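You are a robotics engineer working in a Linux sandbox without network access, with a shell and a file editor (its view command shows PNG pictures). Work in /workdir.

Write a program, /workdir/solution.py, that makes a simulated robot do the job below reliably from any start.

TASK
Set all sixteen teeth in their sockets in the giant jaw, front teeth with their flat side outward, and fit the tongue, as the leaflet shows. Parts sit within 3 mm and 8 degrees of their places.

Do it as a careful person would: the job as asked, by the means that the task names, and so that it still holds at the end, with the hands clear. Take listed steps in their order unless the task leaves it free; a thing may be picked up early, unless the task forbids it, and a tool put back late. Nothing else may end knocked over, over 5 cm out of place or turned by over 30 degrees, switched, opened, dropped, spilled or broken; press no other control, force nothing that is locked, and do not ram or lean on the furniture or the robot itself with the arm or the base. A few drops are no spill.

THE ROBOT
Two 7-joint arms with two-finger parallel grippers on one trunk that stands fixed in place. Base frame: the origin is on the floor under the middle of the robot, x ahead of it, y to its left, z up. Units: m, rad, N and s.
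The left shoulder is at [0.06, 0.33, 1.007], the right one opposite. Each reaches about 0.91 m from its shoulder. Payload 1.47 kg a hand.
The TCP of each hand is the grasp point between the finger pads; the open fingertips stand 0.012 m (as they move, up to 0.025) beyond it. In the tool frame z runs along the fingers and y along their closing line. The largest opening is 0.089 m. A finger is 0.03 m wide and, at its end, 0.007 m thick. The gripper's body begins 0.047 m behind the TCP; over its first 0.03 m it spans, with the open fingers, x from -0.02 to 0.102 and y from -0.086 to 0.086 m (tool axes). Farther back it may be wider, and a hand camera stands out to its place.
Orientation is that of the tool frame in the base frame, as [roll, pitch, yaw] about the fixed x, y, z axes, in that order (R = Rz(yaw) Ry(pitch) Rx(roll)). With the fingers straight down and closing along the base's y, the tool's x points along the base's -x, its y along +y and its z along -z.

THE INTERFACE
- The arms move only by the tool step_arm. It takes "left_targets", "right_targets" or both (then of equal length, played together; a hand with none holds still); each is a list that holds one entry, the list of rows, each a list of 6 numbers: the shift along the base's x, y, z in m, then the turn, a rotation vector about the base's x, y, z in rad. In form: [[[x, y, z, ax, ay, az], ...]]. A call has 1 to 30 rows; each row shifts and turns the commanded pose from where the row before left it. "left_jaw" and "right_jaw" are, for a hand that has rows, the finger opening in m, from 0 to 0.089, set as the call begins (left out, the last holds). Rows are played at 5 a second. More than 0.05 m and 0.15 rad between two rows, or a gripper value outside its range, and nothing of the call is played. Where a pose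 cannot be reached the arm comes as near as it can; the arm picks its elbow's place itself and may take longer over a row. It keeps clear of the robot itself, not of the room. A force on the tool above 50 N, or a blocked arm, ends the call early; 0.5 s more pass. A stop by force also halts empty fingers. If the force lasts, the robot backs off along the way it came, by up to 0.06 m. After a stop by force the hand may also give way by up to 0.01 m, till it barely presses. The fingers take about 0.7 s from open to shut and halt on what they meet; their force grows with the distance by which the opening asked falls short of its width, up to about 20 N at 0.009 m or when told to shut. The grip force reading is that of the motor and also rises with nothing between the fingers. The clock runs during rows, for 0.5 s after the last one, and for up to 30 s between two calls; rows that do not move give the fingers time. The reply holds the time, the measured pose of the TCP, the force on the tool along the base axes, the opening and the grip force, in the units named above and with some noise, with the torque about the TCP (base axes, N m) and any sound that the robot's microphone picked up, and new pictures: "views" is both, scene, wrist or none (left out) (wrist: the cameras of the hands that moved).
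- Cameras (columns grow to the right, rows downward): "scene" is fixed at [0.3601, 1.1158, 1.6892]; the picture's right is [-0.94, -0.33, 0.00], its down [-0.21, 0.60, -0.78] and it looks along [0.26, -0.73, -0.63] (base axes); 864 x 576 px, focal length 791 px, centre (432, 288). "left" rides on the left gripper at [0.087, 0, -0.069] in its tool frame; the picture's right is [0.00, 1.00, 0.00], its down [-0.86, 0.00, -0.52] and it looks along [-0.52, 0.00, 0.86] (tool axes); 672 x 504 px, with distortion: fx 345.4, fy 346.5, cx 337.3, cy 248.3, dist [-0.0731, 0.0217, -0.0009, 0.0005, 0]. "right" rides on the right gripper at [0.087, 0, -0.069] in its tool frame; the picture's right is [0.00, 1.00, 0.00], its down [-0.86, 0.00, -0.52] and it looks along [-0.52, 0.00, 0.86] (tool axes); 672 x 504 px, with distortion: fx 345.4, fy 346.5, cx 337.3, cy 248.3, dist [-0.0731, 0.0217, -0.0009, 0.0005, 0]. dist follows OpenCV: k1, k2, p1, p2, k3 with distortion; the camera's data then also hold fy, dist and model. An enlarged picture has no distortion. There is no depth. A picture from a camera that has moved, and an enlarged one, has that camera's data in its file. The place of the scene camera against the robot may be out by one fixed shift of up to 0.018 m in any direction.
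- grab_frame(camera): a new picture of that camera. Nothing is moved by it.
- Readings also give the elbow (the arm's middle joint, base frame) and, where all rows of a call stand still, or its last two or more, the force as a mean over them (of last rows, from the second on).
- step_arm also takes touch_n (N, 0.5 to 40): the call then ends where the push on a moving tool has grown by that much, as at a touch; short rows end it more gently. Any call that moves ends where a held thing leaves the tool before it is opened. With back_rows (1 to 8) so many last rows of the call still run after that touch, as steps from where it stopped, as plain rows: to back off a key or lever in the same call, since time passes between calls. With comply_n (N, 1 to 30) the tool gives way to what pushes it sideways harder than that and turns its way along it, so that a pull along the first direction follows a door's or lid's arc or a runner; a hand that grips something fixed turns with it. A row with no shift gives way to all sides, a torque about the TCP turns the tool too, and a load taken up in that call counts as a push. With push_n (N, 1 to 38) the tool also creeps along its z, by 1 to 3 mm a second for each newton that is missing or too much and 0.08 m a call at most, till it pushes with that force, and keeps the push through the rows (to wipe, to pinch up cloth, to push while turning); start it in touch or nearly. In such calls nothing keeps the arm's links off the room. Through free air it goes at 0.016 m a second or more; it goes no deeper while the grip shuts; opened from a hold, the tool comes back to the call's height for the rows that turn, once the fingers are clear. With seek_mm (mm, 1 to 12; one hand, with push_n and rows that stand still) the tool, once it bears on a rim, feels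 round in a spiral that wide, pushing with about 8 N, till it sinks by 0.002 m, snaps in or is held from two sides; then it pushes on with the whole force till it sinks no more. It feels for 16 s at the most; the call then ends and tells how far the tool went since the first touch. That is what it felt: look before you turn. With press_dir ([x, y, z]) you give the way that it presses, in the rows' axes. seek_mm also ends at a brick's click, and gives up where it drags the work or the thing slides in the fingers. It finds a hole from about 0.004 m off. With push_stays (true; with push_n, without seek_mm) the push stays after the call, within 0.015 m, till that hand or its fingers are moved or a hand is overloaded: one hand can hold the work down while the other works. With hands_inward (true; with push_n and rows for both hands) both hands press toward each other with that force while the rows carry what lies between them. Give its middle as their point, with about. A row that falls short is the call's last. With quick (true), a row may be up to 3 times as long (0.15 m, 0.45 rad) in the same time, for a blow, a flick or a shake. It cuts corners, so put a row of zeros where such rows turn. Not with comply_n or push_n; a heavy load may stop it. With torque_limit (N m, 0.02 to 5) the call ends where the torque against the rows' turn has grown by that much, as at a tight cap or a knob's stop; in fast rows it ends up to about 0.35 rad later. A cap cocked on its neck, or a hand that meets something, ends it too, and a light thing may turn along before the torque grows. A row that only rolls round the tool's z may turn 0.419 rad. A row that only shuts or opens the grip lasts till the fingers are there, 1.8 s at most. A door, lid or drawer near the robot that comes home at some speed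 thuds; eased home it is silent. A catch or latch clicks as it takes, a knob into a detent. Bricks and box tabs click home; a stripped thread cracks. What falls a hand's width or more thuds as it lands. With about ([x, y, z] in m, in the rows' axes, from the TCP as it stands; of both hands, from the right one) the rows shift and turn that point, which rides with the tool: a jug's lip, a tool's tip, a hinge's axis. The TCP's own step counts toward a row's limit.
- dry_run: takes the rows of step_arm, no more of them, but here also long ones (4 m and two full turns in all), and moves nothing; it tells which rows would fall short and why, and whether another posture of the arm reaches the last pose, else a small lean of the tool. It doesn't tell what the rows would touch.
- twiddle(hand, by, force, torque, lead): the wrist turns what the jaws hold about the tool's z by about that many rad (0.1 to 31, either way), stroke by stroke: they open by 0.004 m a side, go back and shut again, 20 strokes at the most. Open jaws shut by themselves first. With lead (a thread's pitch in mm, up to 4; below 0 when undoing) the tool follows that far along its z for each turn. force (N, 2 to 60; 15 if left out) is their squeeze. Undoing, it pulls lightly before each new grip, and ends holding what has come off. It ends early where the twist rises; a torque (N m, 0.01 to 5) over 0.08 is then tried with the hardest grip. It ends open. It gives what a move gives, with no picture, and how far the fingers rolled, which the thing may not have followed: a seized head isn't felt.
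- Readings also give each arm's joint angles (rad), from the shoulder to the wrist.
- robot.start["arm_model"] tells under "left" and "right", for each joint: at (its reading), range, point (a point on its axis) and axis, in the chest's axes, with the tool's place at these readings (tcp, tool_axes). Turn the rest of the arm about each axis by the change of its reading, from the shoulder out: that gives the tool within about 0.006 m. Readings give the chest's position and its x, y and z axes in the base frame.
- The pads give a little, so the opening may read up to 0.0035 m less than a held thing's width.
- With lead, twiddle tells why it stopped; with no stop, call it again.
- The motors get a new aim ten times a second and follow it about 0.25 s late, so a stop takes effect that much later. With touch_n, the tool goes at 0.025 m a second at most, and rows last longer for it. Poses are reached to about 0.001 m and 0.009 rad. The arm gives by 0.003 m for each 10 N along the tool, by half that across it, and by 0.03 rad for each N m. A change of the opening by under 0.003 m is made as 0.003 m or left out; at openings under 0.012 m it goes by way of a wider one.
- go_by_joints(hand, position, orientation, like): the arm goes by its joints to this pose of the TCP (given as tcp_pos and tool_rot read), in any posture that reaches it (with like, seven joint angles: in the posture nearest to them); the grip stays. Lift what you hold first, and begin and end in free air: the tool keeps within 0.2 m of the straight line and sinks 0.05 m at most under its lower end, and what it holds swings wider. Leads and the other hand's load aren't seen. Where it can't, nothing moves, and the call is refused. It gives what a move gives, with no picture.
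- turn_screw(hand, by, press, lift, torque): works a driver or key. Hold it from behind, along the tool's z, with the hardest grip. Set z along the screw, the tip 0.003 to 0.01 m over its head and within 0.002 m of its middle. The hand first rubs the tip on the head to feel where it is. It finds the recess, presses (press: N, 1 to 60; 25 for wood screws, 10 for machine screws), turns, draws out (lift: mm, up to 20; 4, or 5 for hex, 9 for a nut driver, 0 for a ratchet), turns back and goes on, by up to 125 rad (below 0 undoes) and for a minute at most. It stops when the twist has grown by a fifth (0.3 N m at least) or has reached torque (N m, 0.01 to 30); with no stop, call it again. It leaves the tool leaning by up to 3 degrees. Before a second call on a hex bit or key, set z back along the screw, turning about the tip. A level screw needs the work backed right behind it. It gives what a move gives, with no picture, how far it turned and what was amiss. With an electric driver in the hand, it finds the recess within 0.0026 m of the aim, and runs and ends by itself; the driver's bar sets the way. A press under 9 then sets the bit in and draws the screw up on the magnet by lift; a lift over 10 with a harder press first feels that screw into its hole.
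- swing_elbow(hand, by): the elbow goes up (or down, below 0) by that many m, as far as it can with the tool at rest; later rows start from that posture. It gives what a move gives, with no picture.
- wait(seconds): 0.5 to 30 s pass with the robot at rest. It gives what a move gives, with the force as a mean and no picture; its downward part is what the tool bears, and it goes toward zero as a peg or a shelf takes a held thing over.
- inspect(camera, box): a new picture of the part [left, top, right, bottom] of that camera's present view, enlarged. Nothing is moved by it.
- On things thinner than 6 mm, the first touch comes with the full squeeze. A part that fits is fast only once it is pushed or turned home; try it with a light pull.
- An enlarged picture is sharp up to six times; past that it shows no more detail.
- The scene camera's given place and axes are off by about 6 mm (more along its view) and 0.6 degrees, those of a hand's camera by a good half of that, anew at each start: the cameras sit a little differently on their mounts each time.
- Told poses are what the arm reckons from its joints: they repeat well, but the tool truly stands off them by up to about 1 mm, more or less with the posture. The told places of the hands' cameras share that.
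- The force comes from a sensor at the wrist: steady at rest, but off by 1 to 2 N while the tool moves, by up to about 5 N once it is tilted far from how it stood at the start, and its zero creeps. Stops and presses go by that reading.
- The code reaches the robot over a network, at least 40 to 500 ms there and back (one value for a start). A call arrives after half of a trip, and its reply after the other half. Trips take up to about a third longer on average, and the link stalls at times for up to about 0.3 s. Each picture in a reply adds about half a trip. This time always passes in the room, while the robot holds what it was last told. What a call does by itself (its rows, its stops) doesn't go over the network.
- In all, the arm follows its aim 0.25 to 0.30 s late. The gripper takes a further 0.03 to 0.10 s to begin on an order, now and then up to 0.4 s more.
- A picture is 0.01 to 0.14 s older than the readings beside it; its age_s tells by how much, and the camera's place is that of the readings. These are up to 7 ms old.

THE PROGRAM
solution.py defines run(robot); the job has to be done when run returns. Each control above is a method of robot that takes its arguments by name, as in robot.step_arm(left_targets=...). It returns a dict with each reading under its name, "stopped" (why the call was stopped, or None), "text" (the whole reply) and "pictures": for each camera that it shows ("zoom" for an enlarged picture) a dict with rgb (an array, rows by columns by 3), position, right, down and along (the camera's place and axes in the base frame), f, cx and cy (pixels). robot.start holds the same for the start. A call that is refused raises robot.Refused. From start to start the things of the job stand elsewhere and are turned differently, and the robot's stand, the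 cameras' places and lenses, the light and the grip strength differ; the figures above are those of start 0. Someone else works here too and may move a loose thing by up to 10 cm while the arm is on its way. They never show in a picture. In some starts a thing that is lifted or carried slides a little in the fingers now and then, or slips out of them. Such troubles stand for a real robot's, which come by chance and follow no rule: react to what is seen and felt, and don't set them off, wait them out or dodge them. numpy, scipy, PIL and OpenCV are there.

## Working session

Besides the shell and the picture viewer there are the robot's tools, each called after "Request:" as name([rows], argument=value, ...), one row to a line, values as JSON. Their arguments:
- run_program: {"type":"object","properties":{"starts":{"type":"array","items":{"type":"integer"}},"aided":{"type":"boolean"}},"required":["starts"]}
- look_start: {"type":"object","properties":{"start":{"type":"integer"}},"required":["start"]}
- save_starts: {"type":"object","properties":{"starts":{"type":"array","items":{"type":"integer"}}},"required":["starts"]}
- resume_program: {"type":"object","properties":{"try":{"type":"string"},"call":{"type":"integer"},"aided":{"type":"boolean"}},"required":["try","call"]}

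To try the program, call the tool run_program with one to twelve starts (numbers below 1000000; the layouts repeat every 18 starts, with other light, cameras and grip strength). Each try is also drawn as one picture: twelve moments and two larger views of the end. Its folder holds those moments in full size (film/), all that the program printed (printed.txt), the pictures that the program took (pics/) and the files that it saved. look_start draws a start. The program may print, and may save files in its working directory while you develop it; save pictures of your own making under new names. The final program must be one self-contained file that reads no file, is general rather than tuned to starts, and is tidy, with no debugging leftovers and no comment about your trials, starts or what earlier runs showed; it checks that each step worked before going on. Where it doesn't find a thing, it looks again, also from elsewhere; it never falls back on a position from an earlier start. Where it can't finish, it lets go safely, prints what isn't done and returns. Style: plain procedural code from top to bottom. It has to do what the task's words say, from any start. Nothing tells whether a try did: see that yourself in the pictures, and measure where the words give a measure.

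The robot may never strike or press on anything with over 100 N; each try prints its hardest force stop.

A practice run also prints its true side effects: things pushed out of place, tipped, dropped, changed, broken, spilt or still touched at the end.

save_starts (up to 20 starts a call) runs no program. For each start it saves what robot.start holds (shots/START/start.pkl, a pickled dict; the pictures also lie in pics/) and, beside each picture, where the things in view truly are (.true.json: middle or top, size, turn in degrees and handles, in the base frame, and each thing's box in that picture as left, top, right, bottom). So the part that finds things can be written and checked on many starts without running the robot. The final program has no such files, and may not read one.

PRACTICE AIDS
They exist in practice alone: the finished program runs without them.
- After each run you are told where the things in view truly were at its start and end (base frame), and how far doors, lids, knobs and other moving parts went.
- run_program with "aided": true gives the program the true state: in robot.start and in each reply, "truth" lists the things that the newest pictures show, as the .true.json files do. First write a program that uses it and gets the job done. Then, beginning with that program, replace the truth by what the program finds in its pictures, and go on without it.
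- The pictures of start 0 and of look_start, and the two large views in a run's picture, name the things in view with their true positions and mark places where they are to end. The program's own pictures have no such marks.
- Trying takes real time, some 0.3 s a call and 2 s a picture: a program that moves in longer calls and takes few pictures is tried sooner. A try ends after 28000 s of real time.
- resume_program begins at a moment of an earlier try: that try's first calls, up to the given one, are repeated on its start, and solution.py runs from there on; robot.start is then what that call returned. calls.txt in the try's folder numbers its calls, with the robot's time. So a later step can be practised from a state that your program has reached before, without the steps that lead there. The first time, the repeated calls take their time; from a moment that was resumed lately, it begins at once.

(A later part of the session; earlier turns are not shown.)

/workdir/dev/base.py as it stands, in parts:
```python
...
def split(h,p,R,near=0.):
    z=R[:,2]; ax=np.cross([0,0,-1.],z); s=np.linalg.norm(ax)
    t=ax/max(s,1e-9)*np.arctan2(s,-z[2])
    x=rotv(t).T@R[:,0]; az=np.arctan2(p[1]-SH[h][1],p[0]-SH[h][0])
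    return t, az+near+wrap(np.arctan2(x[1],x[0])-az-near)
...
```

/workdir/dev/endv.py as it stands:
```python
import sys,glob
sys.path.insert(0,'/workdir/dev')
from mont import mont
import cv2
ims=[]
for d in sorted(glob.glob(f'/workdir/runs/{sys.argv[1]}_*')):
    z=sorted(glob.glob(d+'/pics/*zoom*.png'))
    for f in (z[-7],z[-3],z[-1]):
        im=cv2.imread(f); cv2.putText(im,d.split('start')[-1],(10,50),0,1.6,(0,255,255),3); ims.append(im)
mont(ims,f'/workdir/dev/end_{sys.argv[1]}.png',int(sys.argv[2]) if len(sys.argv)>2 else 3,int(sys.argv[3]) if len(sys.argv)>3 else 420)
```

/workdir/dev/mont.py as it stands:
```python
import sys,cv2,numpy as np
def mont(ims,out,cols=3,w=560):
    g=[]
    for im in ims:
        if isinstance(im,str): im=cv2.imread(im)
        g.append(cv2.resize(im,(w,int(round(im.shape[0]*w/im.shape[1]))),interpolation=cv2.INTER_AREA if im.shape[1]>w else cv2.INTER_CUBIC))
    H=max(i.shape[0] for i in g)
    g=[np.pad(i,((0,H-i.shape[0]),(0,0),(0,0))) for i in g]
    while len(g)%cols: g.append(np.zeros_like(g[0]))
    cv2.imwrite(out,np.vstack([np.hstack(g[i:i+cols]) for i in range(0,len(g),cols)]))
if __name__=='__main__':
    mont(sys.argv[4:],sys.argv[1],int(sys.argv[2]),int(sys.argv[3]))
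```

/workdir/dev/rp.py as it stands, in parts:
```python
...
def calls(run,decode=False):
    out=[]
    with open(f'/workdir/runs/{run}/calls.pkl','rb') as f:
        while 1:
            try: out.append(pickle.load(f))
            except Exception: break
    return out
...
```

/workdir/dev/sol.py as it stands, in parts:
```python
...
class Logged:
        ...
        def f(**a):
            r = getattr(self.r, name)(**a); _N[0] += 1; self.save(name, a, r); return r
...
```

View /workdir/dev/end_027.png

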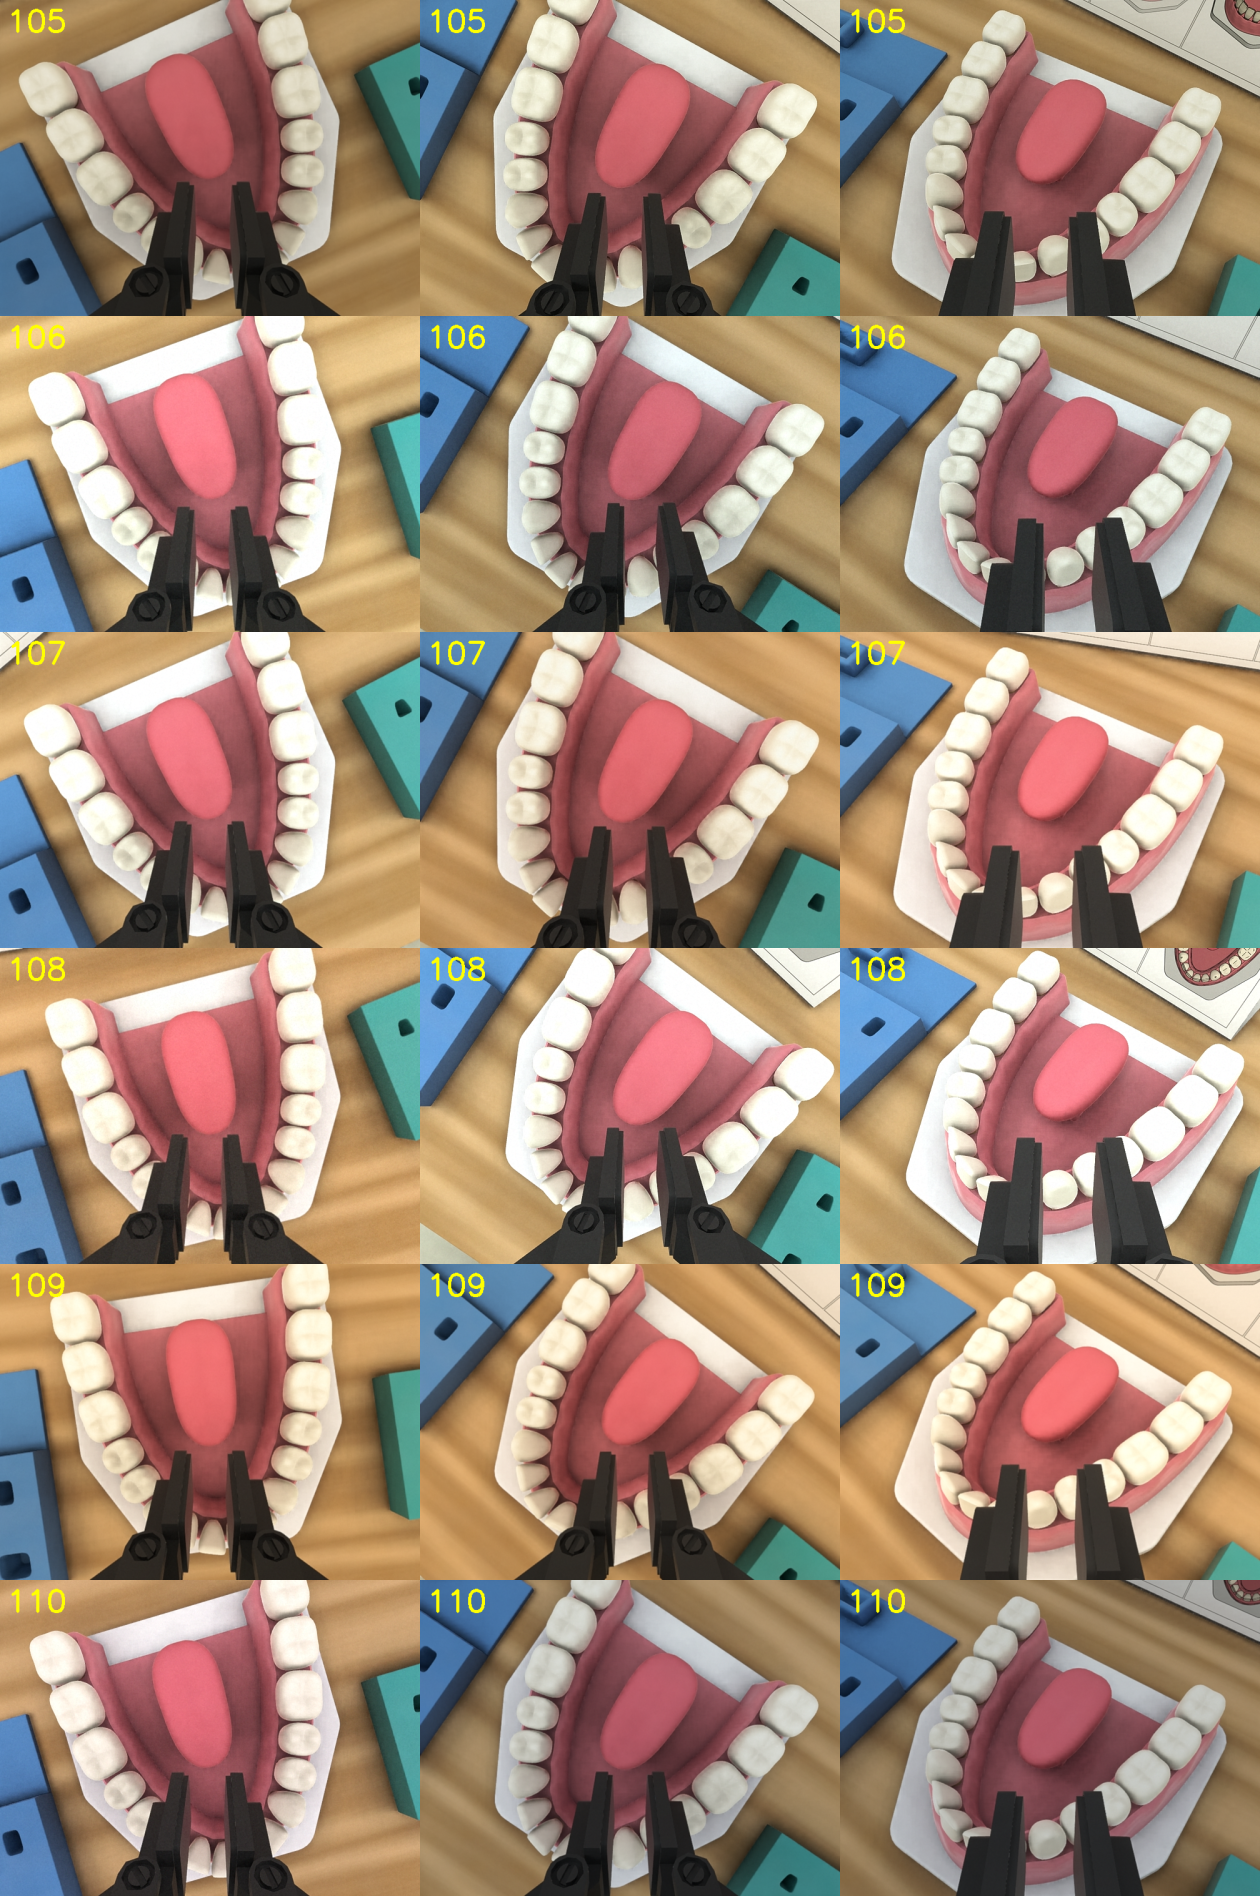

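Request:
run_program(starts=[111,112,113,114,115,116])

```text
start 111: the program ran to its end; ended at 1441 s after 1046 calls; force stops 0; side effects: none; picture: runs/028_start111/film.png
truly, at the start (base frame, m): giant jaw middle [0.74, 0.18, 0.762], turned -90.0 degrees; incisor tooth middle [0.644, 0.463, 0.772], turned -90.0 degrees; incisor tooth middle [0.704, 0.408, 0.772], turned -90.0 degrees; incisor tooth middle [0.667, -0.195, 0.767], turned 153.0 degrees; incisor tooth middle [0.758, -0.189, 0.767], turned 16.0 degrees; canine tooth middle [0.704, 0.518, 0.774], turned -90.0 degrees; canine tooth middle [0.66, -0.157, 0.774], turned -90.0 degrees; premolar tooth middle [0.644, 0.407, 0.77], turned -90.0 degrees; premolar tooth middle [0.704, 0.352, 0.77], turned -90.0 degrees; premolar tooth middle [0.66, 0.007, 0.77], turned -90.0 degrees; premolar tooth middle [0.72, -0.048, 0.77], turned -90.0 degrees; molar tooth middle [0.644, 0.518, 0.769], turned -90.0 degrees; molar tooth middle [0.644, 0.353, 0.769], turned -90.0 degrees; molar tooth middle [0.704, 0.463, 0.769], turned -90.0 degrees; molar tooth middle [0.66, -0.047, 0.769], turned -90.0 degrees; molar tooth middle [0.72, -0.102, 0.769], turned -90.0 degrees
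truly, at the end (base frame, m): giant jaw middle [0.74, 0.18, 0.762], turned -90.0 degrees; incisor tooth middle [0.659, 0.189, 0.786], turned -104.0 degrees; incisor tooth middle [0.667, 0.206, 0.786], turned -127.0 degrees; incisor tooth middle [0.659, 0.171, 0.786], turned -74.0 degrees; incisor tooth middle [0.667, 0.155, 0.786], turned -50.0 degrees; canine tooth middle [0.682, 0.14, 0.789], turned -38.0 degrees; canine tooth middle [0.682, 0.22, 0.789], turned -142.0 degrees; premolar tooth middle [0.701, 0.233, 0.784], turned -152.0 degrees; premolar tooth middle [0.723, 0.242, 0.784], turned -160.0 degrees; premolar tooth middle [0.702, 0.128, 0.784], turned -28.0 degrees; premolar tooth middle [0.723, 0.118, 0.784], turned -21.0 degrees; molar tooth middle [0.751, 0.109, 0.783], turned 166.0 degrees; molar tooth middle [0.751, 0.251, 0.783], turned -166.0 degrees; molar tooth middle [0.786, 0.102, 0.783], turned 172.0 degrees; molar tooth middle [0.786, 0.257, 0.783], turned 8.0 degrees; molar tooth middle [0.821, 0.26, 0.783], turned 1.0 degrees
Not fitted: 1 x tongue

start 112: the program ran to its end; ended at 843 s after 578 calls; force stops 0; side effects: none; picture: runs/028_start112/film.png
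truly, at the start (base frame, m): giant jaw middle [0.74, 0.18, 0.762], turned -90.0 degrees; incisor tooth middle [0.598, 0.524, 0.746], turned 68.0 degrees; incisor tooth middle [0.708, 0.405, 0.772], turned -90.0 degrees; incisor tooth middle [0.621, -0.19, 0.767], turned -129.0 degrees; incisor tooth middle [0.759, -0.065, 0.767], turned -75.0 degrees; canine tooth middle [0.776, 0.526, 0.774], turned 71.0 degrees; canine tooth middle [0.66, -0.157, 0.774], turned -90.0 degrees; premolar tooth middle [0.648, 0.405, 0.77], turned -90.0 degrees; premolar tooth middle [0.708, 0.35, 0.77], turned -90.0 degrees; premolar tooth middle [0.62, -0.012, 0.765], turned 179.0 degrees; premolar tooth middle [0.72, -0.048, 0.77], turned -90.0 degrees; molar tooth middle [0.648, 0.515, 0.769], turned -90.0 degrees; molar tooth middle [0.648, 0.35, 0.769], turned -90.0 degrees; molar tooth middle [0.708, 0.46, 0.769], turned -90.0 degrees; molar tooth middle [0.66, -0.047, 0.769], turned -90.0 degrees; molar tooth middle [0.72, -0.102, 0.769], turned -90.0 degrees
truly, at the end (base frame, m): giant jaw middle [0.74, 0.18, 0.762], turned -90.0 degrees; incisor tooth middle [0.667, 0.154, 0.786], turned -53.0 degrees; incisor tooth middle [0.668, 0.205, 0.786], turned -127.0 degrees; incisor tooth middle [0.659, 0.189, 0.786], turned -104.0 degrees; incisor tooth middle [0.659, 0.171, 0.786], turned -76.0 degrees; canine tooth middle [0.681, 0.22, 0.789], turned -142.0 degrees; canine tooth middle [0.682, 0.14, 0.789], turned -38.0 degrees; premolar tooth middle [0.702, 0.127, 0.784], turned 153.0 degrees; premolar tooth middle [0.723, 0.242, 0.784], turned -160.0 degrees; premolar tooth middle [0.701, 0.232, 0.784], turned -152.0 degrees; premolar tooth middle [0.723, 0.118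, 0.784], turned -21.0 degrees; molar tooth middle [0.751, 0.251, 0.783], turned -166.0 degrees; molar tooth middle [0.751, 0.11, 0.783], turned 166.0 degrees; molar tooth middle [0.786, 0.102, 0.783], turned 172.0 degrees; molar tooth middle [0.786, 0.258, 0.783], turned 8.0 degrees; molar tooth middle [0.821, 0.261, 0.783], turned 2.0 degrees
All sixteen teeth and the tongue are in place.

start 113: the program ran to its end; ended at 864 s after 474 calls; force stops 0; side effects: none; picture: runs/028_start113/film.png
truly, at the start (base frame, m): giant jaw middle [0.717, 0.12, 0.762], turned -87.0 degrees; incisor tooth middle [0.644, 0.413, 0.772], turned -90.0 degrees; incisor tooth middle [0.75, 0.486, 0.772], turned -105.0 degrees; incisor tooth middle [0.621, -0.211, 0.767], turned 101.0 degrees; incisor tooth middle [0.64, -0.184, 0.767], turned -150.0 degrees; canine tooth middle [0.704, 0.468, 0.774], turned -90.0 degrees; canine tooth middle [0.68, -0.216, 0.774], turned -88.0 degrees; premolar tooth middle [0.644, 0.357, 0.77], turned -90.0 degrees; premolar tooth middle [0.704, 0.303, 0.77], turned -90.0 degrees; premolar tooth middle [0.673, -0.051, 0.77], turned -88.0 degrees; premolar tooth middle [0.735, -0.103, 0.77], turned -88.0 degrees; molar tooth middle [0.644, 0.468, 0.769], turned -90.0 degrees; molar tooth middle [0.644, 0.303, 0.769], turned -90.0 degrees; molar tooth middle [0.704, 0.413, 0.769], turned -90.0 degrees; molar tooth middle [0.675, -0.106, 0.769], turned -88.0 degrees; molar tooth middle [0.738, -0.158, 0.769], turned -88.0 degrees
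truly, at the end (base frame, m): giant jaw middle [0.717, 0.12, 0.762], turned -87.0 degrees; incisor tooth middle [0.637, 0.107, 0.786], turned -73.0 degrees; incisor tooth middle [0.646, 0.091, 0.786], turned -50.0 degrees; incisor tooth middle [0.636, 0.125, 0.786], turned -101.0 degrees; incisor tooth middle [0.643, 0.142, 0.786], turned -124.0 degrees; canine tooth middle [0.661, 0.077, 0.789], turned -35.0 degrees; canine tooth middle [0.657, 0.157, 0.789], turned -139.0 degrees; premolar tooth middle [0.676, 0.171, 0.784], turned -151.0 degrees; premolar tooth middle [0.697, 0.181, 0.784], turned 23.0 degrees; premolar tooth middle [0.681, 0.066, 0.784], turned -24.0 degrees; premolar tooth middle [0.703, 0.057, 0.784], turned 162.0 degrees; molar tooth middle [0.724, 0.192, 0.783], turned -163.0 degrees; molar tooth middle [0.759, 0.2, 0.783], turned 11.0 degrees; molar tooth middle [0.794, 0.205, 0.783], turned -173.0 degrees; molar tooth middle [0.731, 0.051, 0.783], turned -11.0 degrees; molar tooth middle [0.767, 0.046, 0.783], turned 175.0 degrees
All sixteen teeth and the tongue are in place.

start 114: the program ran to its end; ended at 660 s after 475 calls; force stops 0; side effects: none; picture: runs/028_start114/film.png
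truly, at the start (base frame, m): giant jaw middle [0.74, 0.03, 0.762], turned -90.0 degrees; incisor tooth middle [0.653, 0.307, 0.772], turned -89.0 degrees; incisor tooth middle [0.754, 0.372, 0.772], turned -171.0 degrees; incisor tooth middle [0.621, -0.292, 0.767], turned -17.0 degrees; incisor tooth middle [0.72, -0.142, 0.772], turned -90.0 degrees; canine tooth middle [0.712, 0.363, 0.774], turned -89.0 degrees; canine tooth middle [0.66, -0.307, 0.774], turned -90.0 degrees; premolar tooth middle [0.654, 0.252, 0.77], turned -89.0 degrees; premolar tooth middle [0.714, 0.198, 0.77], turned -89.0 degrees; premolar tooth middle [0.66, -0.143, 0.77], turned -90.0 degrees; premolar tooth middle [0.72, -0.198, 0.77], turned -90.0 degrees; molar tooth middle [0.652, 0.362, 0.769], turned -89.0 degrees; molar tooth middle [0.654, 0.197, 0.769], turned -89.0 degrees; molar tooth middle [0.713, 0.308, 0.769], turned -89.0 degrees; molar tooth middle [0.66, -0.197, 0.769], turned -90.0 degrees; molar tooth middle [0.72, -0.252, 0.769], turned -90.0 degrees
truly, at the end (base frame, m): giant jaw middle [0.74, 0.03, 0.762], turned -90.0 degrees; incisor tooth middle [0.667, 0.005, 0.786], turned -53.0 degrees; incisor tooth middle [0.667, 0.055, 0.786], turned -127.0 degrees; incisor tooth middle [0.659, 0.021, 0.786], turned -76.0 degrees; incisor tooth middle [0.659, 0.039, 0.786], turned -104.0 degrees; canine tooth middle [0.682, -0.01, 0.789], turned -38.0 degrees; canine tooth middle [0.682, 0.07, 0.789], turned -142.0 degrees; premolar tooth middle [0.702, 0.082, 0.784], turned 28.0 degrees; premolar tooth middle [0.723, 0.092, 0.784], turned 20.0 degrees; premolar tooth middle [0.701, -0.023, 0.784], turned 152.0 degrees; premolar tooth middle [0.723, -0.032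, 0.784], turned 160.0 degrees; molar tooth middle [0.751, 0.101, 0.783], turned -166.0 degrees; molar tooth middle [0.786, 0.108, 0.783], turned 8.0 degrees; molar tooth middle [0.821, 0.11, 0.783], turned 3.0 degrees; molar tooth middle [0.751, -0.041, 0.783], turned 166.0 degrees; molar tooth middle [0.821, -0.051, 0.783], turned 178.0 degrees
All sixteen teeth and the tongue are in place.

start 115: the program ran to its end; ended at 1023 s after 668 calls; force stops 0; side effects: none; picture: runs/028_start115/film.png
truly, at the start (base frame, m): giant jaw middle [0.734, 0.073, 0.762], turned -89.0 degrees; incisor tooth middle [0.644, 0.363, 0.772], turned -90.0 degrees; incisor tooth middle [0.586, 0.384, 0.748], turned -119.0 degrees; incisor tooth middle [0.642, -0.207, 0.772], turned -97.0 degrees; incisor tooth middle [0.715, -0.105, 0.772], turned -97.0 degrees; canine tooth middle [0.704, 0.417, 0.774], turned -90.0 degrees; canine tooth middle [0.635, -0.262, 0.774], turned -97.0 degrees; premolar tooth middle [0.644, 0.307, 0.77], turned -90.0 degrees; premolar tooth middle [0.704, 0.252, 0.77], turned -90.0 degrees; premolar tooth middle [0.655, -0.098, 0.77], turned -97.0 degrees; premolar tooth middle [0.708, -0.16, 0.77], turned -97.0 degrees; molar tooth middle [0.644, 0.417, 0.769], turned -90.0 degrees; molar tooth middle [0.644, 0.252, 0.769], turned -90.0 degrees; molar tooth middle [0.814, 0.423, 0.764], turned -87.0 degrees; molar tooth middle [0.649, -0.152, 0.769], turned -97.0 degrees; molar tooth middle [0.702, -0.214, 0.769], turned -97.0 degrees
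truly, at the end (base frame, m): giant jaw middle [0.734, 0.073, 0.762], turned -89.0 degrees; incisor tooth middle [0.662, 0.047, 0.786], turned -53.0 degrees; incisor tooth middle [0.661, 0.098, 0.786], turned -126.0 degrees; incisor tooth middle [0.653, 0.063, 0.786], turned -75.0 degrees; incisor tooth middle [0.653, 0.081, 0.786], turned -102.0 degrees; canine tooth middle [0.676, 0.033, 0.789], turned -37.0 degrees; canine tooth middle [0.675, 0.112, 0.789], turned -144.0 degrees; premolar tooth middle [0.695, 0.125, 0.784], turned 28.0 degrees; premolar tooth middle [0.716, 0.135, 0.784], turned 21.0 degrees; premolar tooth middle [0.696, 0.02, 0.784], turned 153.0 degrees; premolar tooth middle [0.718, 0.011, 0.784], turned 160.0 degrees; molar tooth middle [0.778, 0.151, 0.783], turned -171.0 degrees; molar tooth middle [0.744, 0.144, 0.783], turned 15.0 degrees; molar tooth middle [0.814, 0.155, 0.783], turned -177.0 degrees; molar tooth middle [0.746, 0.003, 0.783], turned 167.0 degrees; molar tooth middle [0.816, -0.006, 0.783], turned 178.0 degrees
All sixteen teeth and the tongue are in place.

start 116: the program ran to its end; ended at 690 s after 496 calls; force stops 0; side effects: none; picture: runs/028_start116/film.png
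truly, at the start (base frame, m): giant jaw middle [0.74, 0.13, 0.762], turned -90.0 degrees; incisor tooth middle [0.615, 0.414, 0.772], turned -92.0 degrees; incisor tooth middle [0.738, 0.487, 0.772], turned 73.0 degrees; incisor tooth middle [0.65, -0.152, 0.772], turned -96.0 degrees; incisor tooth middle [0.721, -0.049, 0.772], turned -96.0 degrees; canine tooth middle [0.677, 0.467, 0.774], turned -92.0 degrees; canine tooth middle [0.644, -0.207, 0.774], turned -96.0 degrees; premolar tooth middle [0.614, 0.359, 0.77], turned -92.0 degrees; premolar tooth middle [0.672, 0.302, 0.77], turned -92.0 degrees; premolar tooth middle [0.618, -0.013, 0.765], turned -121.0 degrees; premolar tooth middle [0.715, -0.104, 0.77], turned -96.0 degrees; molar tooth middle [0.617, 0.469, 0.769], turned -92.0 degrees; molar tooth middle [0.612, 0.304, 0.769], turned -92.0 degrees; molar tooth middle [0.675, 0.412, 0.769], turned -92.0 degrees; molar tooth middle [0.656, -0.098, 0.769], turned -96.0 degrees; molar tooth middle [0.709, -0.159, 0.769], turned -96.0 degrees
truly, at the end (base frame, m): giant jaw middle [0.74, 0.13, 0.762], turned -90.0 degrees; incisor tooth middle [0.659, 0.139, 0.786], turned -104.0 degrees; incisor tooth middle [0.667, 0.105, 0.786], turned -54.0 degrees; incisor tooth middle [0.667, 0.155, 0.786], turned -124.0 degrees; incisor tooth middle [0.659, 0.121, 0.786], turned -76.0 degrees; canine tooth middle [0.682, 0.09, 0.789], turned -38.0 degrees; canine tooth middle [0.682, 0.17, 0.789], turned -142.0 degrees; premolar tooth middle [0.701, 0.182, 0.784], turned -154.0 degrees; premolar tooth middle [0.702, 0.077, 0.784], turned -28.0 degrees; premolar tooth middle [0.723, 0.192, 0.784], turned 20.0 degrees; premolar tooth middle [0.723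, 0.068, 0.784], turned 159.0 degrees; molar tooth middle [0.786, 0.207, 0.783], turned -173.0 degrees; molar tooth middle [0.752, 0.2, 0.783], turned 14.0 degrees; molar tooth middle [0.821, 0.21, 0.783], turned -178.0 degrees; molar tooth middle [0.751, 0.059, 0.783], turned -14.0 degrees; molar tooth middle [0.821, 0.05, 0.783], turned -2.0 degrees
All sixteen teeth and the tongue are in place.
```

```bash
cd /workdir; sed -n 60,100p runs/027_start109/calls.txt | cut -c1-220
```

```text
60 85.8 s inspect
61 96.3 s go_by_joints
62 99.3 s go_by_joints
63 101.4 s step_arm
64 101.8 s inspect
65 104.2 s step_arm
66 104.6 s inspect
67 106.9 s step_arm
68 107.2 s inspect
69 109.8 s go_by_joints
70 111.8 s go_by_joints
71 113.8 s step_arm
72 114.1 s inspect
73 116.3 s step_arm
74 116.7 s inspect
75 119.2 s step_arm
76 119.5 s inspect
77 123.1 s go_by_joints
78 125.9 s go_by_joints
79 127.4 s step_arm
80 127.7 s inspect
81 131.0 s step_arm
82 132.9 s step_arm
83 134.5 s step_arm
84 140.2 s step_arm
85 140.6 s grab_frame
86 141.1 s inspect
87 142.5 s step_arm
88 145.4 s step_arm
89 147.3 s step_arm
90 149.0 s step_arm
91 149.3 s inspect
92 150.7 s step_arm
93 153.3 s go_by_joints
94 154.8 s step_arm
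95 155.1 s inspect
96 157.4 s step_arm
97 157.7 s inspect
98 160.3 s step_arm
99 160.6 s inspect
100 164.1 s go_by_joints
```

View /workdir/runs/028_start111/film.png

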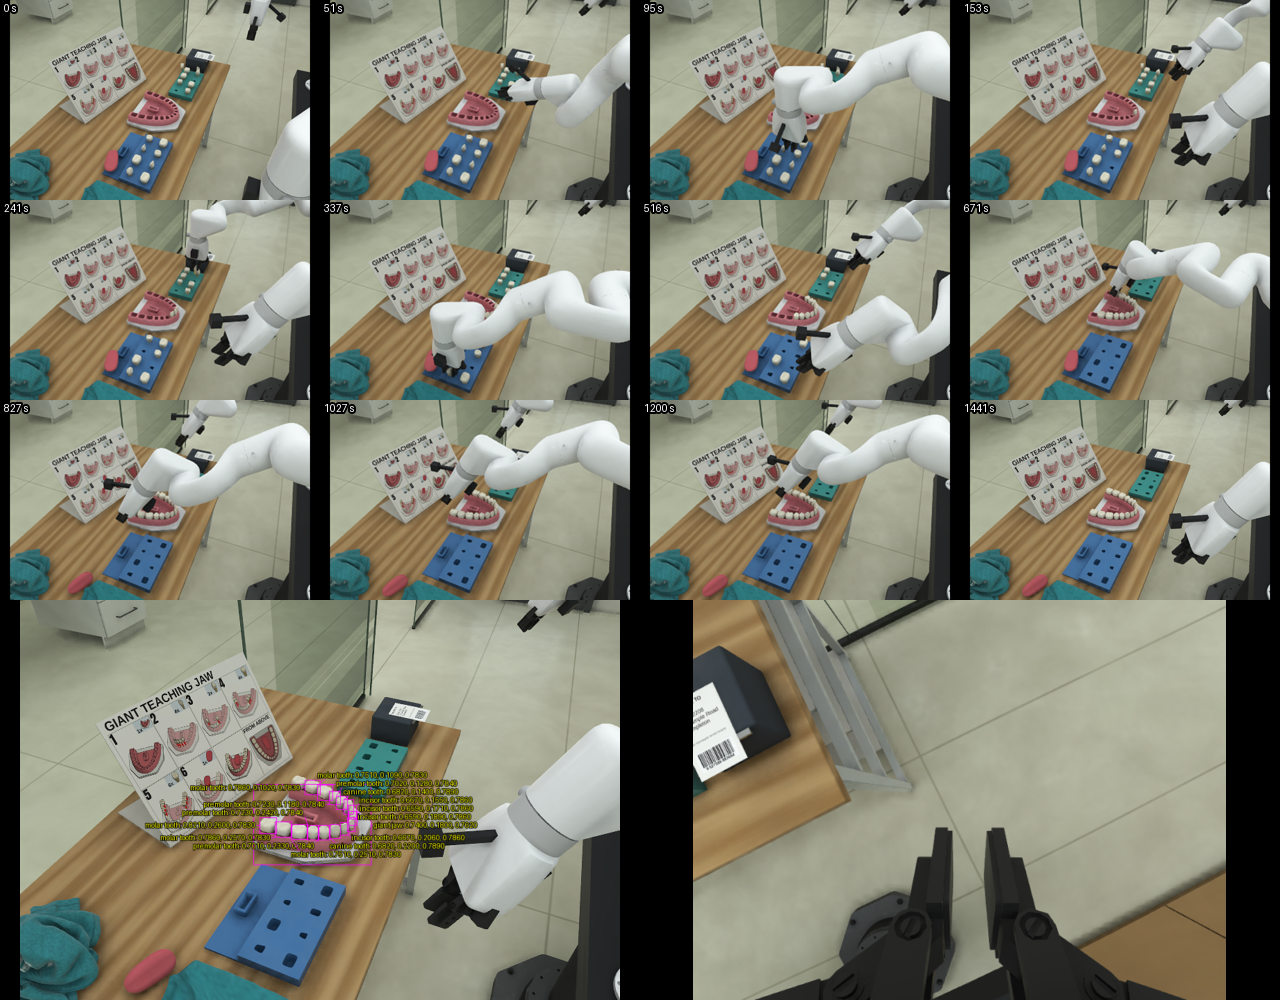

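```bash
cd /workdir; python - <<'E'
L=[l.split() for l in open('runs/028_start111/calls.txt')]
s=''.join({'step_arm':'s','go_by_joints':'J','inspect':'i','grab_frame':'g'}.get(l[3],'?') if len(l)>3 else '#' for l in L)
for i in range(0,len(s),100): print(i,L[i][1],s[i:i+100])
E
ls runs/028_start111/pics | wc -l; ls runs/028_start111/pics | sed -n '280,330p' | grep png | tr '\n' ' '
```

```text
0 3.6 JJsggsggsggsggsggsggsggsggsggsggJJsiJsisJsiJsiJJsiJsisJsiJsiJJsisisiJsissssgissssisJJsisisiJsissssgi
100 144.0 sssssJsisisiJJsissssgissssisJsisisiJsissssgissssisJJsisisiJsissssgisssssJsisisiJJsissssgissssisJJsis
200 290.6 isiJsissssgissssisJJsisisiJsissssgissssisJsisisiJsissssgissssisJsisisiJsissssgissssisJsisisiJsissssg
300 439.3 issssisJJsisisiJJsissssgissssisJsisisiJsisssJsJsggsggsggsggsggsggsggsggsggsggJJsisisiJsissssgissssis
400 572.5 JsisisiJsissssgissssisJJsisisiJJsissssgissssisJsisisiJsissssgissssisJJsisisiJJsissssgissssisJJsisisi
500 731.3 JsissssgisssssJsisisiJJsissssgissssisJsisisiJsissssJsJsggsggsggsggsggsggsggsggsggsggJJsisisiJsisisiJ
600 855.7 sisisiJsisisiJssssJsJsggsggsggsggsggsggsggsggsggsggJJsisisiJsisisiJJsggsggsggsggsggsggsggsggsggsggJJ
700 983.6 sisisiJsisisiJJsggsggsggsggsggsggsggsggsggsggJJsisisiJsisisiJsiJsisJsiJsiJJsiJsisJsiJsiJJsisisiJJsgg
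800 1128.3 sggsggsggsggsggsggsggsggsggJJsisisiJsisisiJJsggsggsggsggsggsggsggsggsggsggJJsisisiJsisisiJsiJsisJsiJ
900 1251.7 siJJsiJsisJsiJsiJJsisisiJJsggsggsggsggsggsggsggsggsggsggJJsisisiJsisisiJJsggsggsggsggsggsggsggsggsgg
1000 1373.5 sggJJsisisiJsisisiJsiJsisJsiJsiJJsiJsisJsiJsiJ
866
285_zoom.png 288_zoom.png 294_left.png 295_zoom.png 300_zoom.png 304_zoom.png 306_zoom.png 308_zoom.png 312_zoom.png 317_left.png 318_zoom.png 323_zoom.png 328_zoom.png 330_zoom.png 332_zoom.png 335_zoom.png 340_left.png 341_zoom.png 347_zoom.png 352_zoom.png 354_zoom.png 356_zoom.png 361_zoom.png 366_left.png 367_zoom.png 372_zoom.png 
```

```bash
cd /workdir; sed -n '532,556p' runs/028_start111/calls.txt | tr '\n' ';'; echo; python - <<'E'
import glob,json
fs=sorted(glob.glob('runs/028_start111/pics/*.png'),key=lambda f:int(f.split('/')[-1].split('_')[0]))
print([f.split('/')[-1] for f in fs if 585<int(f.split('/')[-1].split('_')[0])<700])
E
cat runs/028_start111/pics/600_*.json 2>/dev/null | head -30
```

```text
532 779.1 s step_arm;533 781.6 s step_arm;534 783.3 s step_arm;535 784.8 s step_arm;536 784.9 s inspect;537 786.0 s step_arm;538 788.0 s go_by_joints;539 789.1 s step_arm;540 789.2 s inspect;541 791.2 s step_arm;542 791.4 s inspect;543 793.5 s step_arm;544 793.6 s inspect;545 797.2 s go_by_joints;546 798.5 s step_arm;547 798.7 s inspect;548 802.1 s step_arm;549 803.8 s step_arm;550 805.2 s step_arm;551 806.8 s step_arm;552 808.4 s go_by_joints;553 809.3 s step_arm;554 812.1 s go_by_joints;555 813.2 s step_arm;556 813.3 s grab_frame;
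['587_zoom.png', '592_zoom.png', '594_zoom.png', '596_zoom.png', '599_zoom.png', '608_left.png', '609_right.png', '611_left.png', '612_right.png', '614_left.png', '615_right.png', '617_left.png', '618_right.png', '620_left.png', '621_right.png', '623_left.png', '624_right.png', '626_left.png', '627_right.png', '630_left.png', '631_right.png', '633_left.png', '634_right.png', '636_left.png', '637_right.png', '641_zoom.png', '643_zoom.png', '645_zoom.png', '648_zoom.png', '650_zoom.png', '652_zoom.png', '655_zoom.png', '657_zoom.png', '659_zoom.png', '662_zoom.png', '664_zoom.png', '666_zoom.png', '677_left.png', '678_right.png', '680_left.png', '681_right.png', '683_left.png', '684_right.png', '686_left.png', '687_right.png', '689_left.png', '690_right.png', '692_left.png', '693_right.png', '695_left.png', '696_right.png', '698_left.png', '699_right.png']
```

```bash
cd /workdir/runs/028_start111/pics; python /workdir/dev/mont.py /workdir/dev/m111.png 4 330 592_zoom.png 594_zoom.png 596_zoom.png 599_zoom.png 617_left.png 620_left.png 623_left.png 626_left.png 641_zoom.png 643_zoom.png 645_zoom.png 648_zoom.png 655_zoom.png 657_zoom.png 659_zoom.png 662_zoom.png; cat 599_zoom.json; ls | sort -n | sed -n '440,470p' | grep png | tr '\n' ' '
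```

```text
{"position": [0.7192, 0.5604, 0.9073], "right": [0.8828, 0.3732, 0.2854], "down": [0.2629, -0.8958, 0.3583], "along": [0.3894, -0.2412, -0.8889], "f": 607.4, "cx": 334.1, "cy": 144.9, "age_s": 0.042}664_zoom.png 666_zoom.png 677_left.png 678_right.png 680_left.png 681_right.png 683_left.png 684_right.png 686_left.png 687_right.png 689_left.png 690_right.png 692_left.png 693_right.png 695_left.png 696_right.png 
```

View /workdir/dev/m111.png

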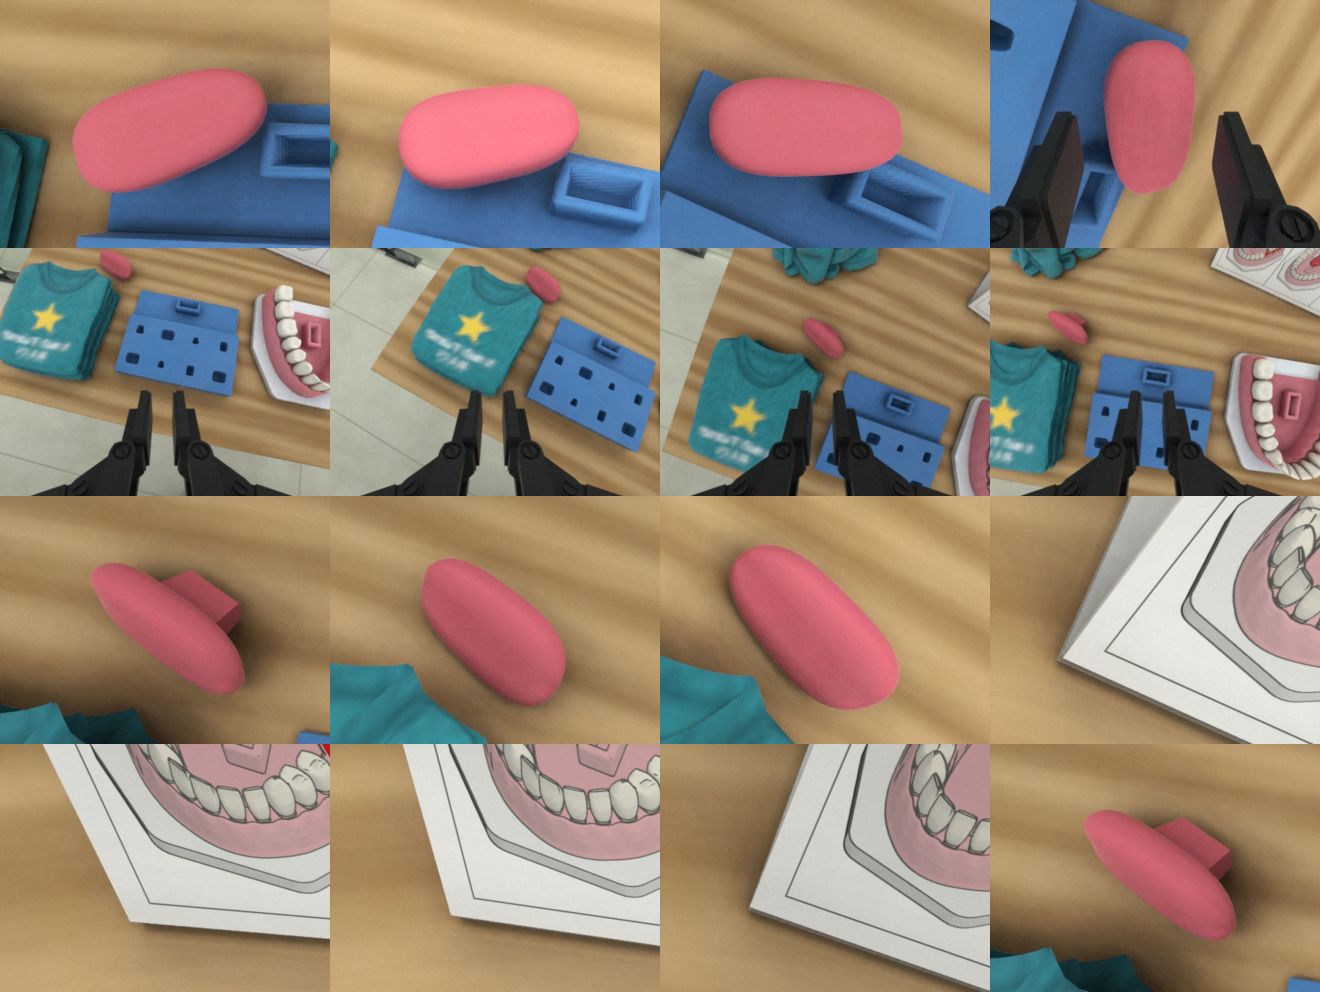

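```bash
cd /workdir; cp solution.py dev/final_027.py; cp dev/p1.py dev/p1_v6.py; cp dev/p2.py dev/p2_v6.py; ls dev | tr '\n' ' '; echo; cat dev/build.py; cat dev/dbg.py; cat dev/t19.py
```

```text
P.pkl W.pkl __pycache__ ba1.py ba2.pkl ba2.py ba3.py ba4.py base.py build.py cal10.pkl cal10.py cal12.pkl cal16.pkl cal9.pkl core.py crowns.pkl dbg.py dr.py end_027.png endv.py final_027.py geo.py inj_drop.py inj_drop2.py inj_move.py inj_tongue.py jobs.pkl m111.png meas1.py meas2.py meas3.py mk_exp1.py mont.py p1.py p1_old.py p1_v2.py p1_v3.py p1_v4.py p1_v5.py p1_v6.py p2.py p2_v2.py p2_v3.py p2_v4.py p2_v5.py p2_v6.py replay.py rp.py shape1.py sheet.py show.py sm.py sol.py sol_v3.py sub.py t1.py t10.py t11.py t12.py t13.py t14.py t15.py t16.py t17.py t18.py t19.py t2.py t20.py t21.py t22.py t23.py t3.py t4.py t5.py t6.py t7.py t8.py t9.py truth.pkl vp.py 
import sys,re
s=open('/workdir/dev/p1.py').read()+open('/workdir/dev/p2.py').read()
open('/workdir/dev/sol.py','w').write(s+open('/workdir/dev/dbg.py').read())
if sys.argv[1:]==['final']: s=''.join(l for l in s.splitlines(True) if not l.lstrip().startswith('DBG'))
else: s+=''.join(open('/workdir/dev/'+f).read() for f in ['dbg.py']+sys.argv[1:])
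open('/workdir/solution.py','w').write(s); compile(s,'s','exec')


# ---- development harness
import pickle, time, os, sys
np.set_printoptions(suppress=True, linewidth=200, precision=1)
_J = [None]; _LOG = [None]; _N = [0]
def DBG(*a):
    if _LOG[0] is None: _LOG[0] = open(os.environ.get('DBGLOG', 'log.txt'), 'w')
    print('%4d %5.0f' % (_N[0], _J[0].now['time'] if _J[0] else 0), *a, file=_LOG[0], flush=True)
def DBG_job(job): _J[0] = job
def _desc(p):
    T = p['T']; return f"{p['kind'][:3]} {(middle_of(p) * 1e3 - [0, 0, 740])} tilt {tilt_of(T) / DEG:.0f} yaw {np.arctan2(T[1, 1], T[0, 1]) / DEG:.0f} sc {p['score']:.2f}/{p['shows']:.2f}"
def _true(p):
    tr = [t for t in _J[0].now.get('truth') or [] if t['name'].endswith('tooth') or t['name'] == 'tongue']
    if not tr: return ''
    c = carry(p['T'], [[0, 0, KINDS[p['kind']]['crown'][:, 2].max() / 2]])[0]
    t = min(tr, key=lambda t: norm(c - t['centre']))
    return f"| true {t['name'][:3]} d {(t['centre'] - c) * 1e3} tilt {t['tilt']} yaw {(t['yaw'] + 90) % 360 - 180:.0f}"
def DBG_part(tag, p, old):
    DBG(tag, 'None' if p is None else _desc(p) + ' moved %.1f %.0f ' % (norm(middle_of(p) - middle_of(old)) * 1e3, apart(p['T'], old['T'])[1] / DEG) + _true(p))
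def DBG_survey(job):
    DBG('SURVEY jaw', job.jaw[:3, 3] * 1e3, '%.1f' % (turn_of(job.jaw)[2] / DEG), 'trays', [(T[:2, 3] * 1e3, round(turn_of(T)[2] / DEG)) for T in job.trays.values()], 
        ' '.join('%s%.0f' % (p['kind'][0], 100 * p['score']) for p in job.parts if p['socket'] is None))
def DBG_plan(job, part, best):
    if 'stop' not in best: return DBG('NOPLAN')
    g, stop = best['grip'], best['stop']; l = [(np.pi - tilt_of(X @ g)) / DEG for X in (part['T'], seat_of(job, stop))]
    G = grips_for(part); k = abs(G['T'] - g).sum((1, 2)).argmin()
    DBG('PLAN', part['kind'], best['hand'], 'pinch', k // 2400, 'across', (-1, -.5, 0, .5, 1)[k // 5 % 5], 'inset', (3, 4.5, 6, 8, 12)[k % 5], 'lean %.0f>%.0f' % tuple(l), 'cost %.1f' % best['cost'], stop['on'], stop.get('socket'), 'lift', stop['lift'] * 1e3)
def DBG_move(job, ways):
    for h, poses in ways.items():
        d, a = apart(tool_of(job, h), poses[-1])
        if d > 0.002 or a > 1.5 * DEG: DBG('SHORT', h, '%.1f mm %.1f deg' % (d * 1e3, a / DEG), poses[-1][:3, 3] * 1e3, 'lean %.0f' % (180 - tilt_of(poses[-1]) / DEG), 'stretch %.0f' % (stretch(h, poses[-1]) * 1e3), np.array(job.now[h + '_joint angles']))
def DBG_fly(job, h, T, like):
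    d, a = apart(tool_of(job, h), T); q = np.array(job.now[h + '_joint angles'])
    if d > 0.003 or a > 2 * DEG or abs(q - like).max() > 0.9 or job.now['stopped']: DBG('FLY', h, '%.1f mm %.1f deg' % (d * 1e3, a / DEG), q, np.array(like), job.now['stopped'])
def DBG_grip(job, hand, part, best):
    D = inv(tool_of(job, hand)) @ best[1]; c = carry(inv(part['grip']), [KINDS[part['kind']]['middle']])
    DBG('grip', (carry(D, c) - c)[0] * 1e3, turn_of(D) / DEG, '%.2f' % best[0], _true(dict(part, T=best[1] @ inv(part['grip']))))
class Logged:
    def __init__(self, robot):
        self.r = robot; self.start = robot.start; self.Refused = robot.Refused; self.f = open('calls.pkl', 'wb'); self.save('start', {}, robot.start)
    def save(self, name, args, reply):
        reply = dict(reply); reply['pictures'] = {k: dict(p, rgb=cv2.imencode('.png', np.asarray(p['rgb']))[1]) for k, p in (reply.get('pictures') or {}).items() if k != 'scene'}
        pickle.dump((name, args, reply), self.f); self.f.flush()
    def __getattr__(self, name):
        def f(**a):
            r = getattr(self.r, name)(**a); _N[0] += 1; self.save(name, a, r); return r
        return f
_run = run
def run(robot):
    t = time.process_time(); _run(Logged(robot)); DBG('END cpu %.0f' % (time.process_time() - t))
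# redo the first look of a run from its saved pictures
import os; os.environ['DBGLOG']='/tmp/l.txt'
import sol,json,glob,sys
from sol import *
CAM=frame(at=[.087,0,-.069]); CAM[:3,:3]=np.c_[[0,1,0],[-.857,0,-.515],[-.515,0,.857]]
def load(f,hand):
    p=json.load(open(f[:-3]+'json')); p['rgb']=cv2.imread(f)[...,::-1].copy()
    T=frame(at=p['position']); T[:3,:3]=np.c_[p['right'],p['down'],p['along']]
    return make_view(p,hand,T@inv(CAM),0.015,np.zeros(9),np.ones(3,np.float32))
def first(run,k=0):
    F=sorted(glob.glob(f'../runs/{run}/pics/*.png'),key=lambda f:int(f.split('/')[-1].split('_')[0]))[3:][28*k:28*k+28]
    V=[load(f,f.split('_')[-1][:-4]) for f in F[:20]]; Zs=[load(f,HANDS[i//4]) for i,f in enumerate(F[20:])]
    g={h:white_balance([v for v in V if v['hand']==h]) for h in HANDS}
    for v in V+Zs: v['gain']=g[v['hand']]
    return V,Zs,find_jaw(V,())
def draw(Zs,jaw):
    ims=[]
    for v in Zs:
        im=v['rgb'][...,::-1].copy()
        for body,_,_ in jaw_shapes(()): cv2.polylines(im,[(cv2.convexHull(project(v,carry(jaw,body)).astype(np.float32))*16).astype(np.int32)],True,(0,255,0),1,cv2.LINE_AA,4)
        ims.append(im)
    return ims
if __name__=='__main__':
  from mont import mont
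  for k in range(2):
    V,Zs,jaw=first(sys.argv[1],k); print(jaw[:3,3]*1e3,turn_of(jaw)/DEG)
    if k==0: a=draw(Zs,jaw)
    jaw,m,w=calibrate(Zs,jaw); print(jaw[:3,3]*1e3,turn_of(jaw)/DEG,'%.2f'%w,[(turn_of(T)/DEG,T[:3,3]*1e3) for T in m.values()])
    print(['%.2f'%agreement(outlines([v],jaw,jaw_shapes(()),1.5*MM),1.2*MM) for v in Zs])
    if k==0: mont(draw(Zs,jaw),'../v/a.png',4,400)
```

```bash
cd /workdir; python dev/endv.py 028 6 220
```

```text
(no output)
```

View /workdir/dev/end_028.png

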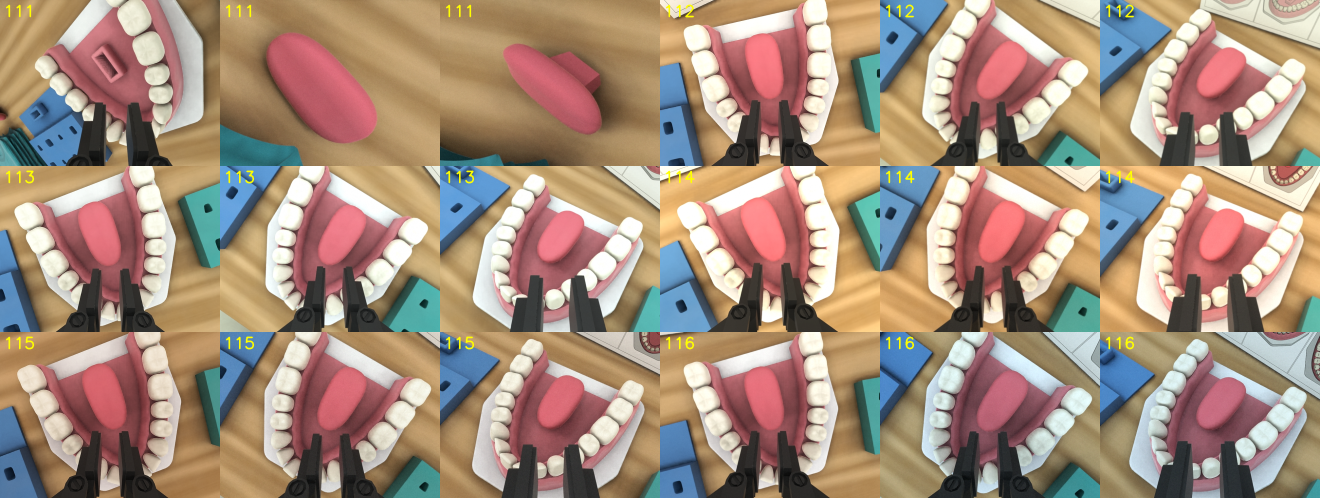

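```bash
cd /workdir; cat > solution.py <<'E'
def run(robot):
    print(robot.start['text'][:900])
    robot.grab_frame(camera='left')
    robot.grab_frame(camera='scene')
    r = robot.step_arm(left_targets=[[[0, 0, 0.0075, 0, 0, 0]] * 4], views='wrist')
    print(r['stopped'], r['left_tcp_pos'], r['left_gripper_width'], r['left_grasp_force'])
    for k in range(4):
        r = robot.step_arm(left_targets=[[[0, 0, 0.02, 0, 0, 0]]], views='wrist')
        print(r['stopped'], r['left_tcp_pos'], r['left_gripper_width'], r['left_grasp_force'])
E
cat dev/inj_tongue.py; cat dev/rp.py | head -40
```

```text
# ---- test: the tongue alone, with deliberate drops during the lift
_bring = bring; _R = [None]; _drops = [0]
def bring(job, hand, goal):
    if _R[0] is None: _R[0] = np.random.default_rng(int(job.robot.start['pictures']['left']['rgb'].sum()) % 100000)
    r = _R[0]; w = opening(job, hand)
    if job.carrying and _drops[0] < 1:
        _drops[0] += 1
        T = tool_of(job, hand); T = raised(T, r.uniform(0, max(CRUISE - T[2, 3], 0.001)))
        move(job, {hand: [T]}, rest=0)
        DBG('DROP at', T[:3, 3] * 1e3, 'w %.0f' % (w * 1e3))
        set_fingers(job, hand, min(w + 0.006, 0.089)); set_fingers(job, hand, 0)
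        return False
    return _bring(job, hand, goal)
def assemble(job):
    fit_all(job, 'tongue')
    return True
import sys; sys.path.insert(0,'/workdir/dev')
import pickle,cv2,numpy as np
def calls(run,decode=False):
    out=[]
    with open(f'/workdir/runs/{run}/calls.pkl','rb') as f:
        while 1:
            try: out.append(pickle.load(f))
            except Exception: break
    return out
def pic(c):
    p=dict(list(c[2]['pictures'].values())[0]); p['rgb']=cv2.imdecode(p['rgb'],1); return p
```

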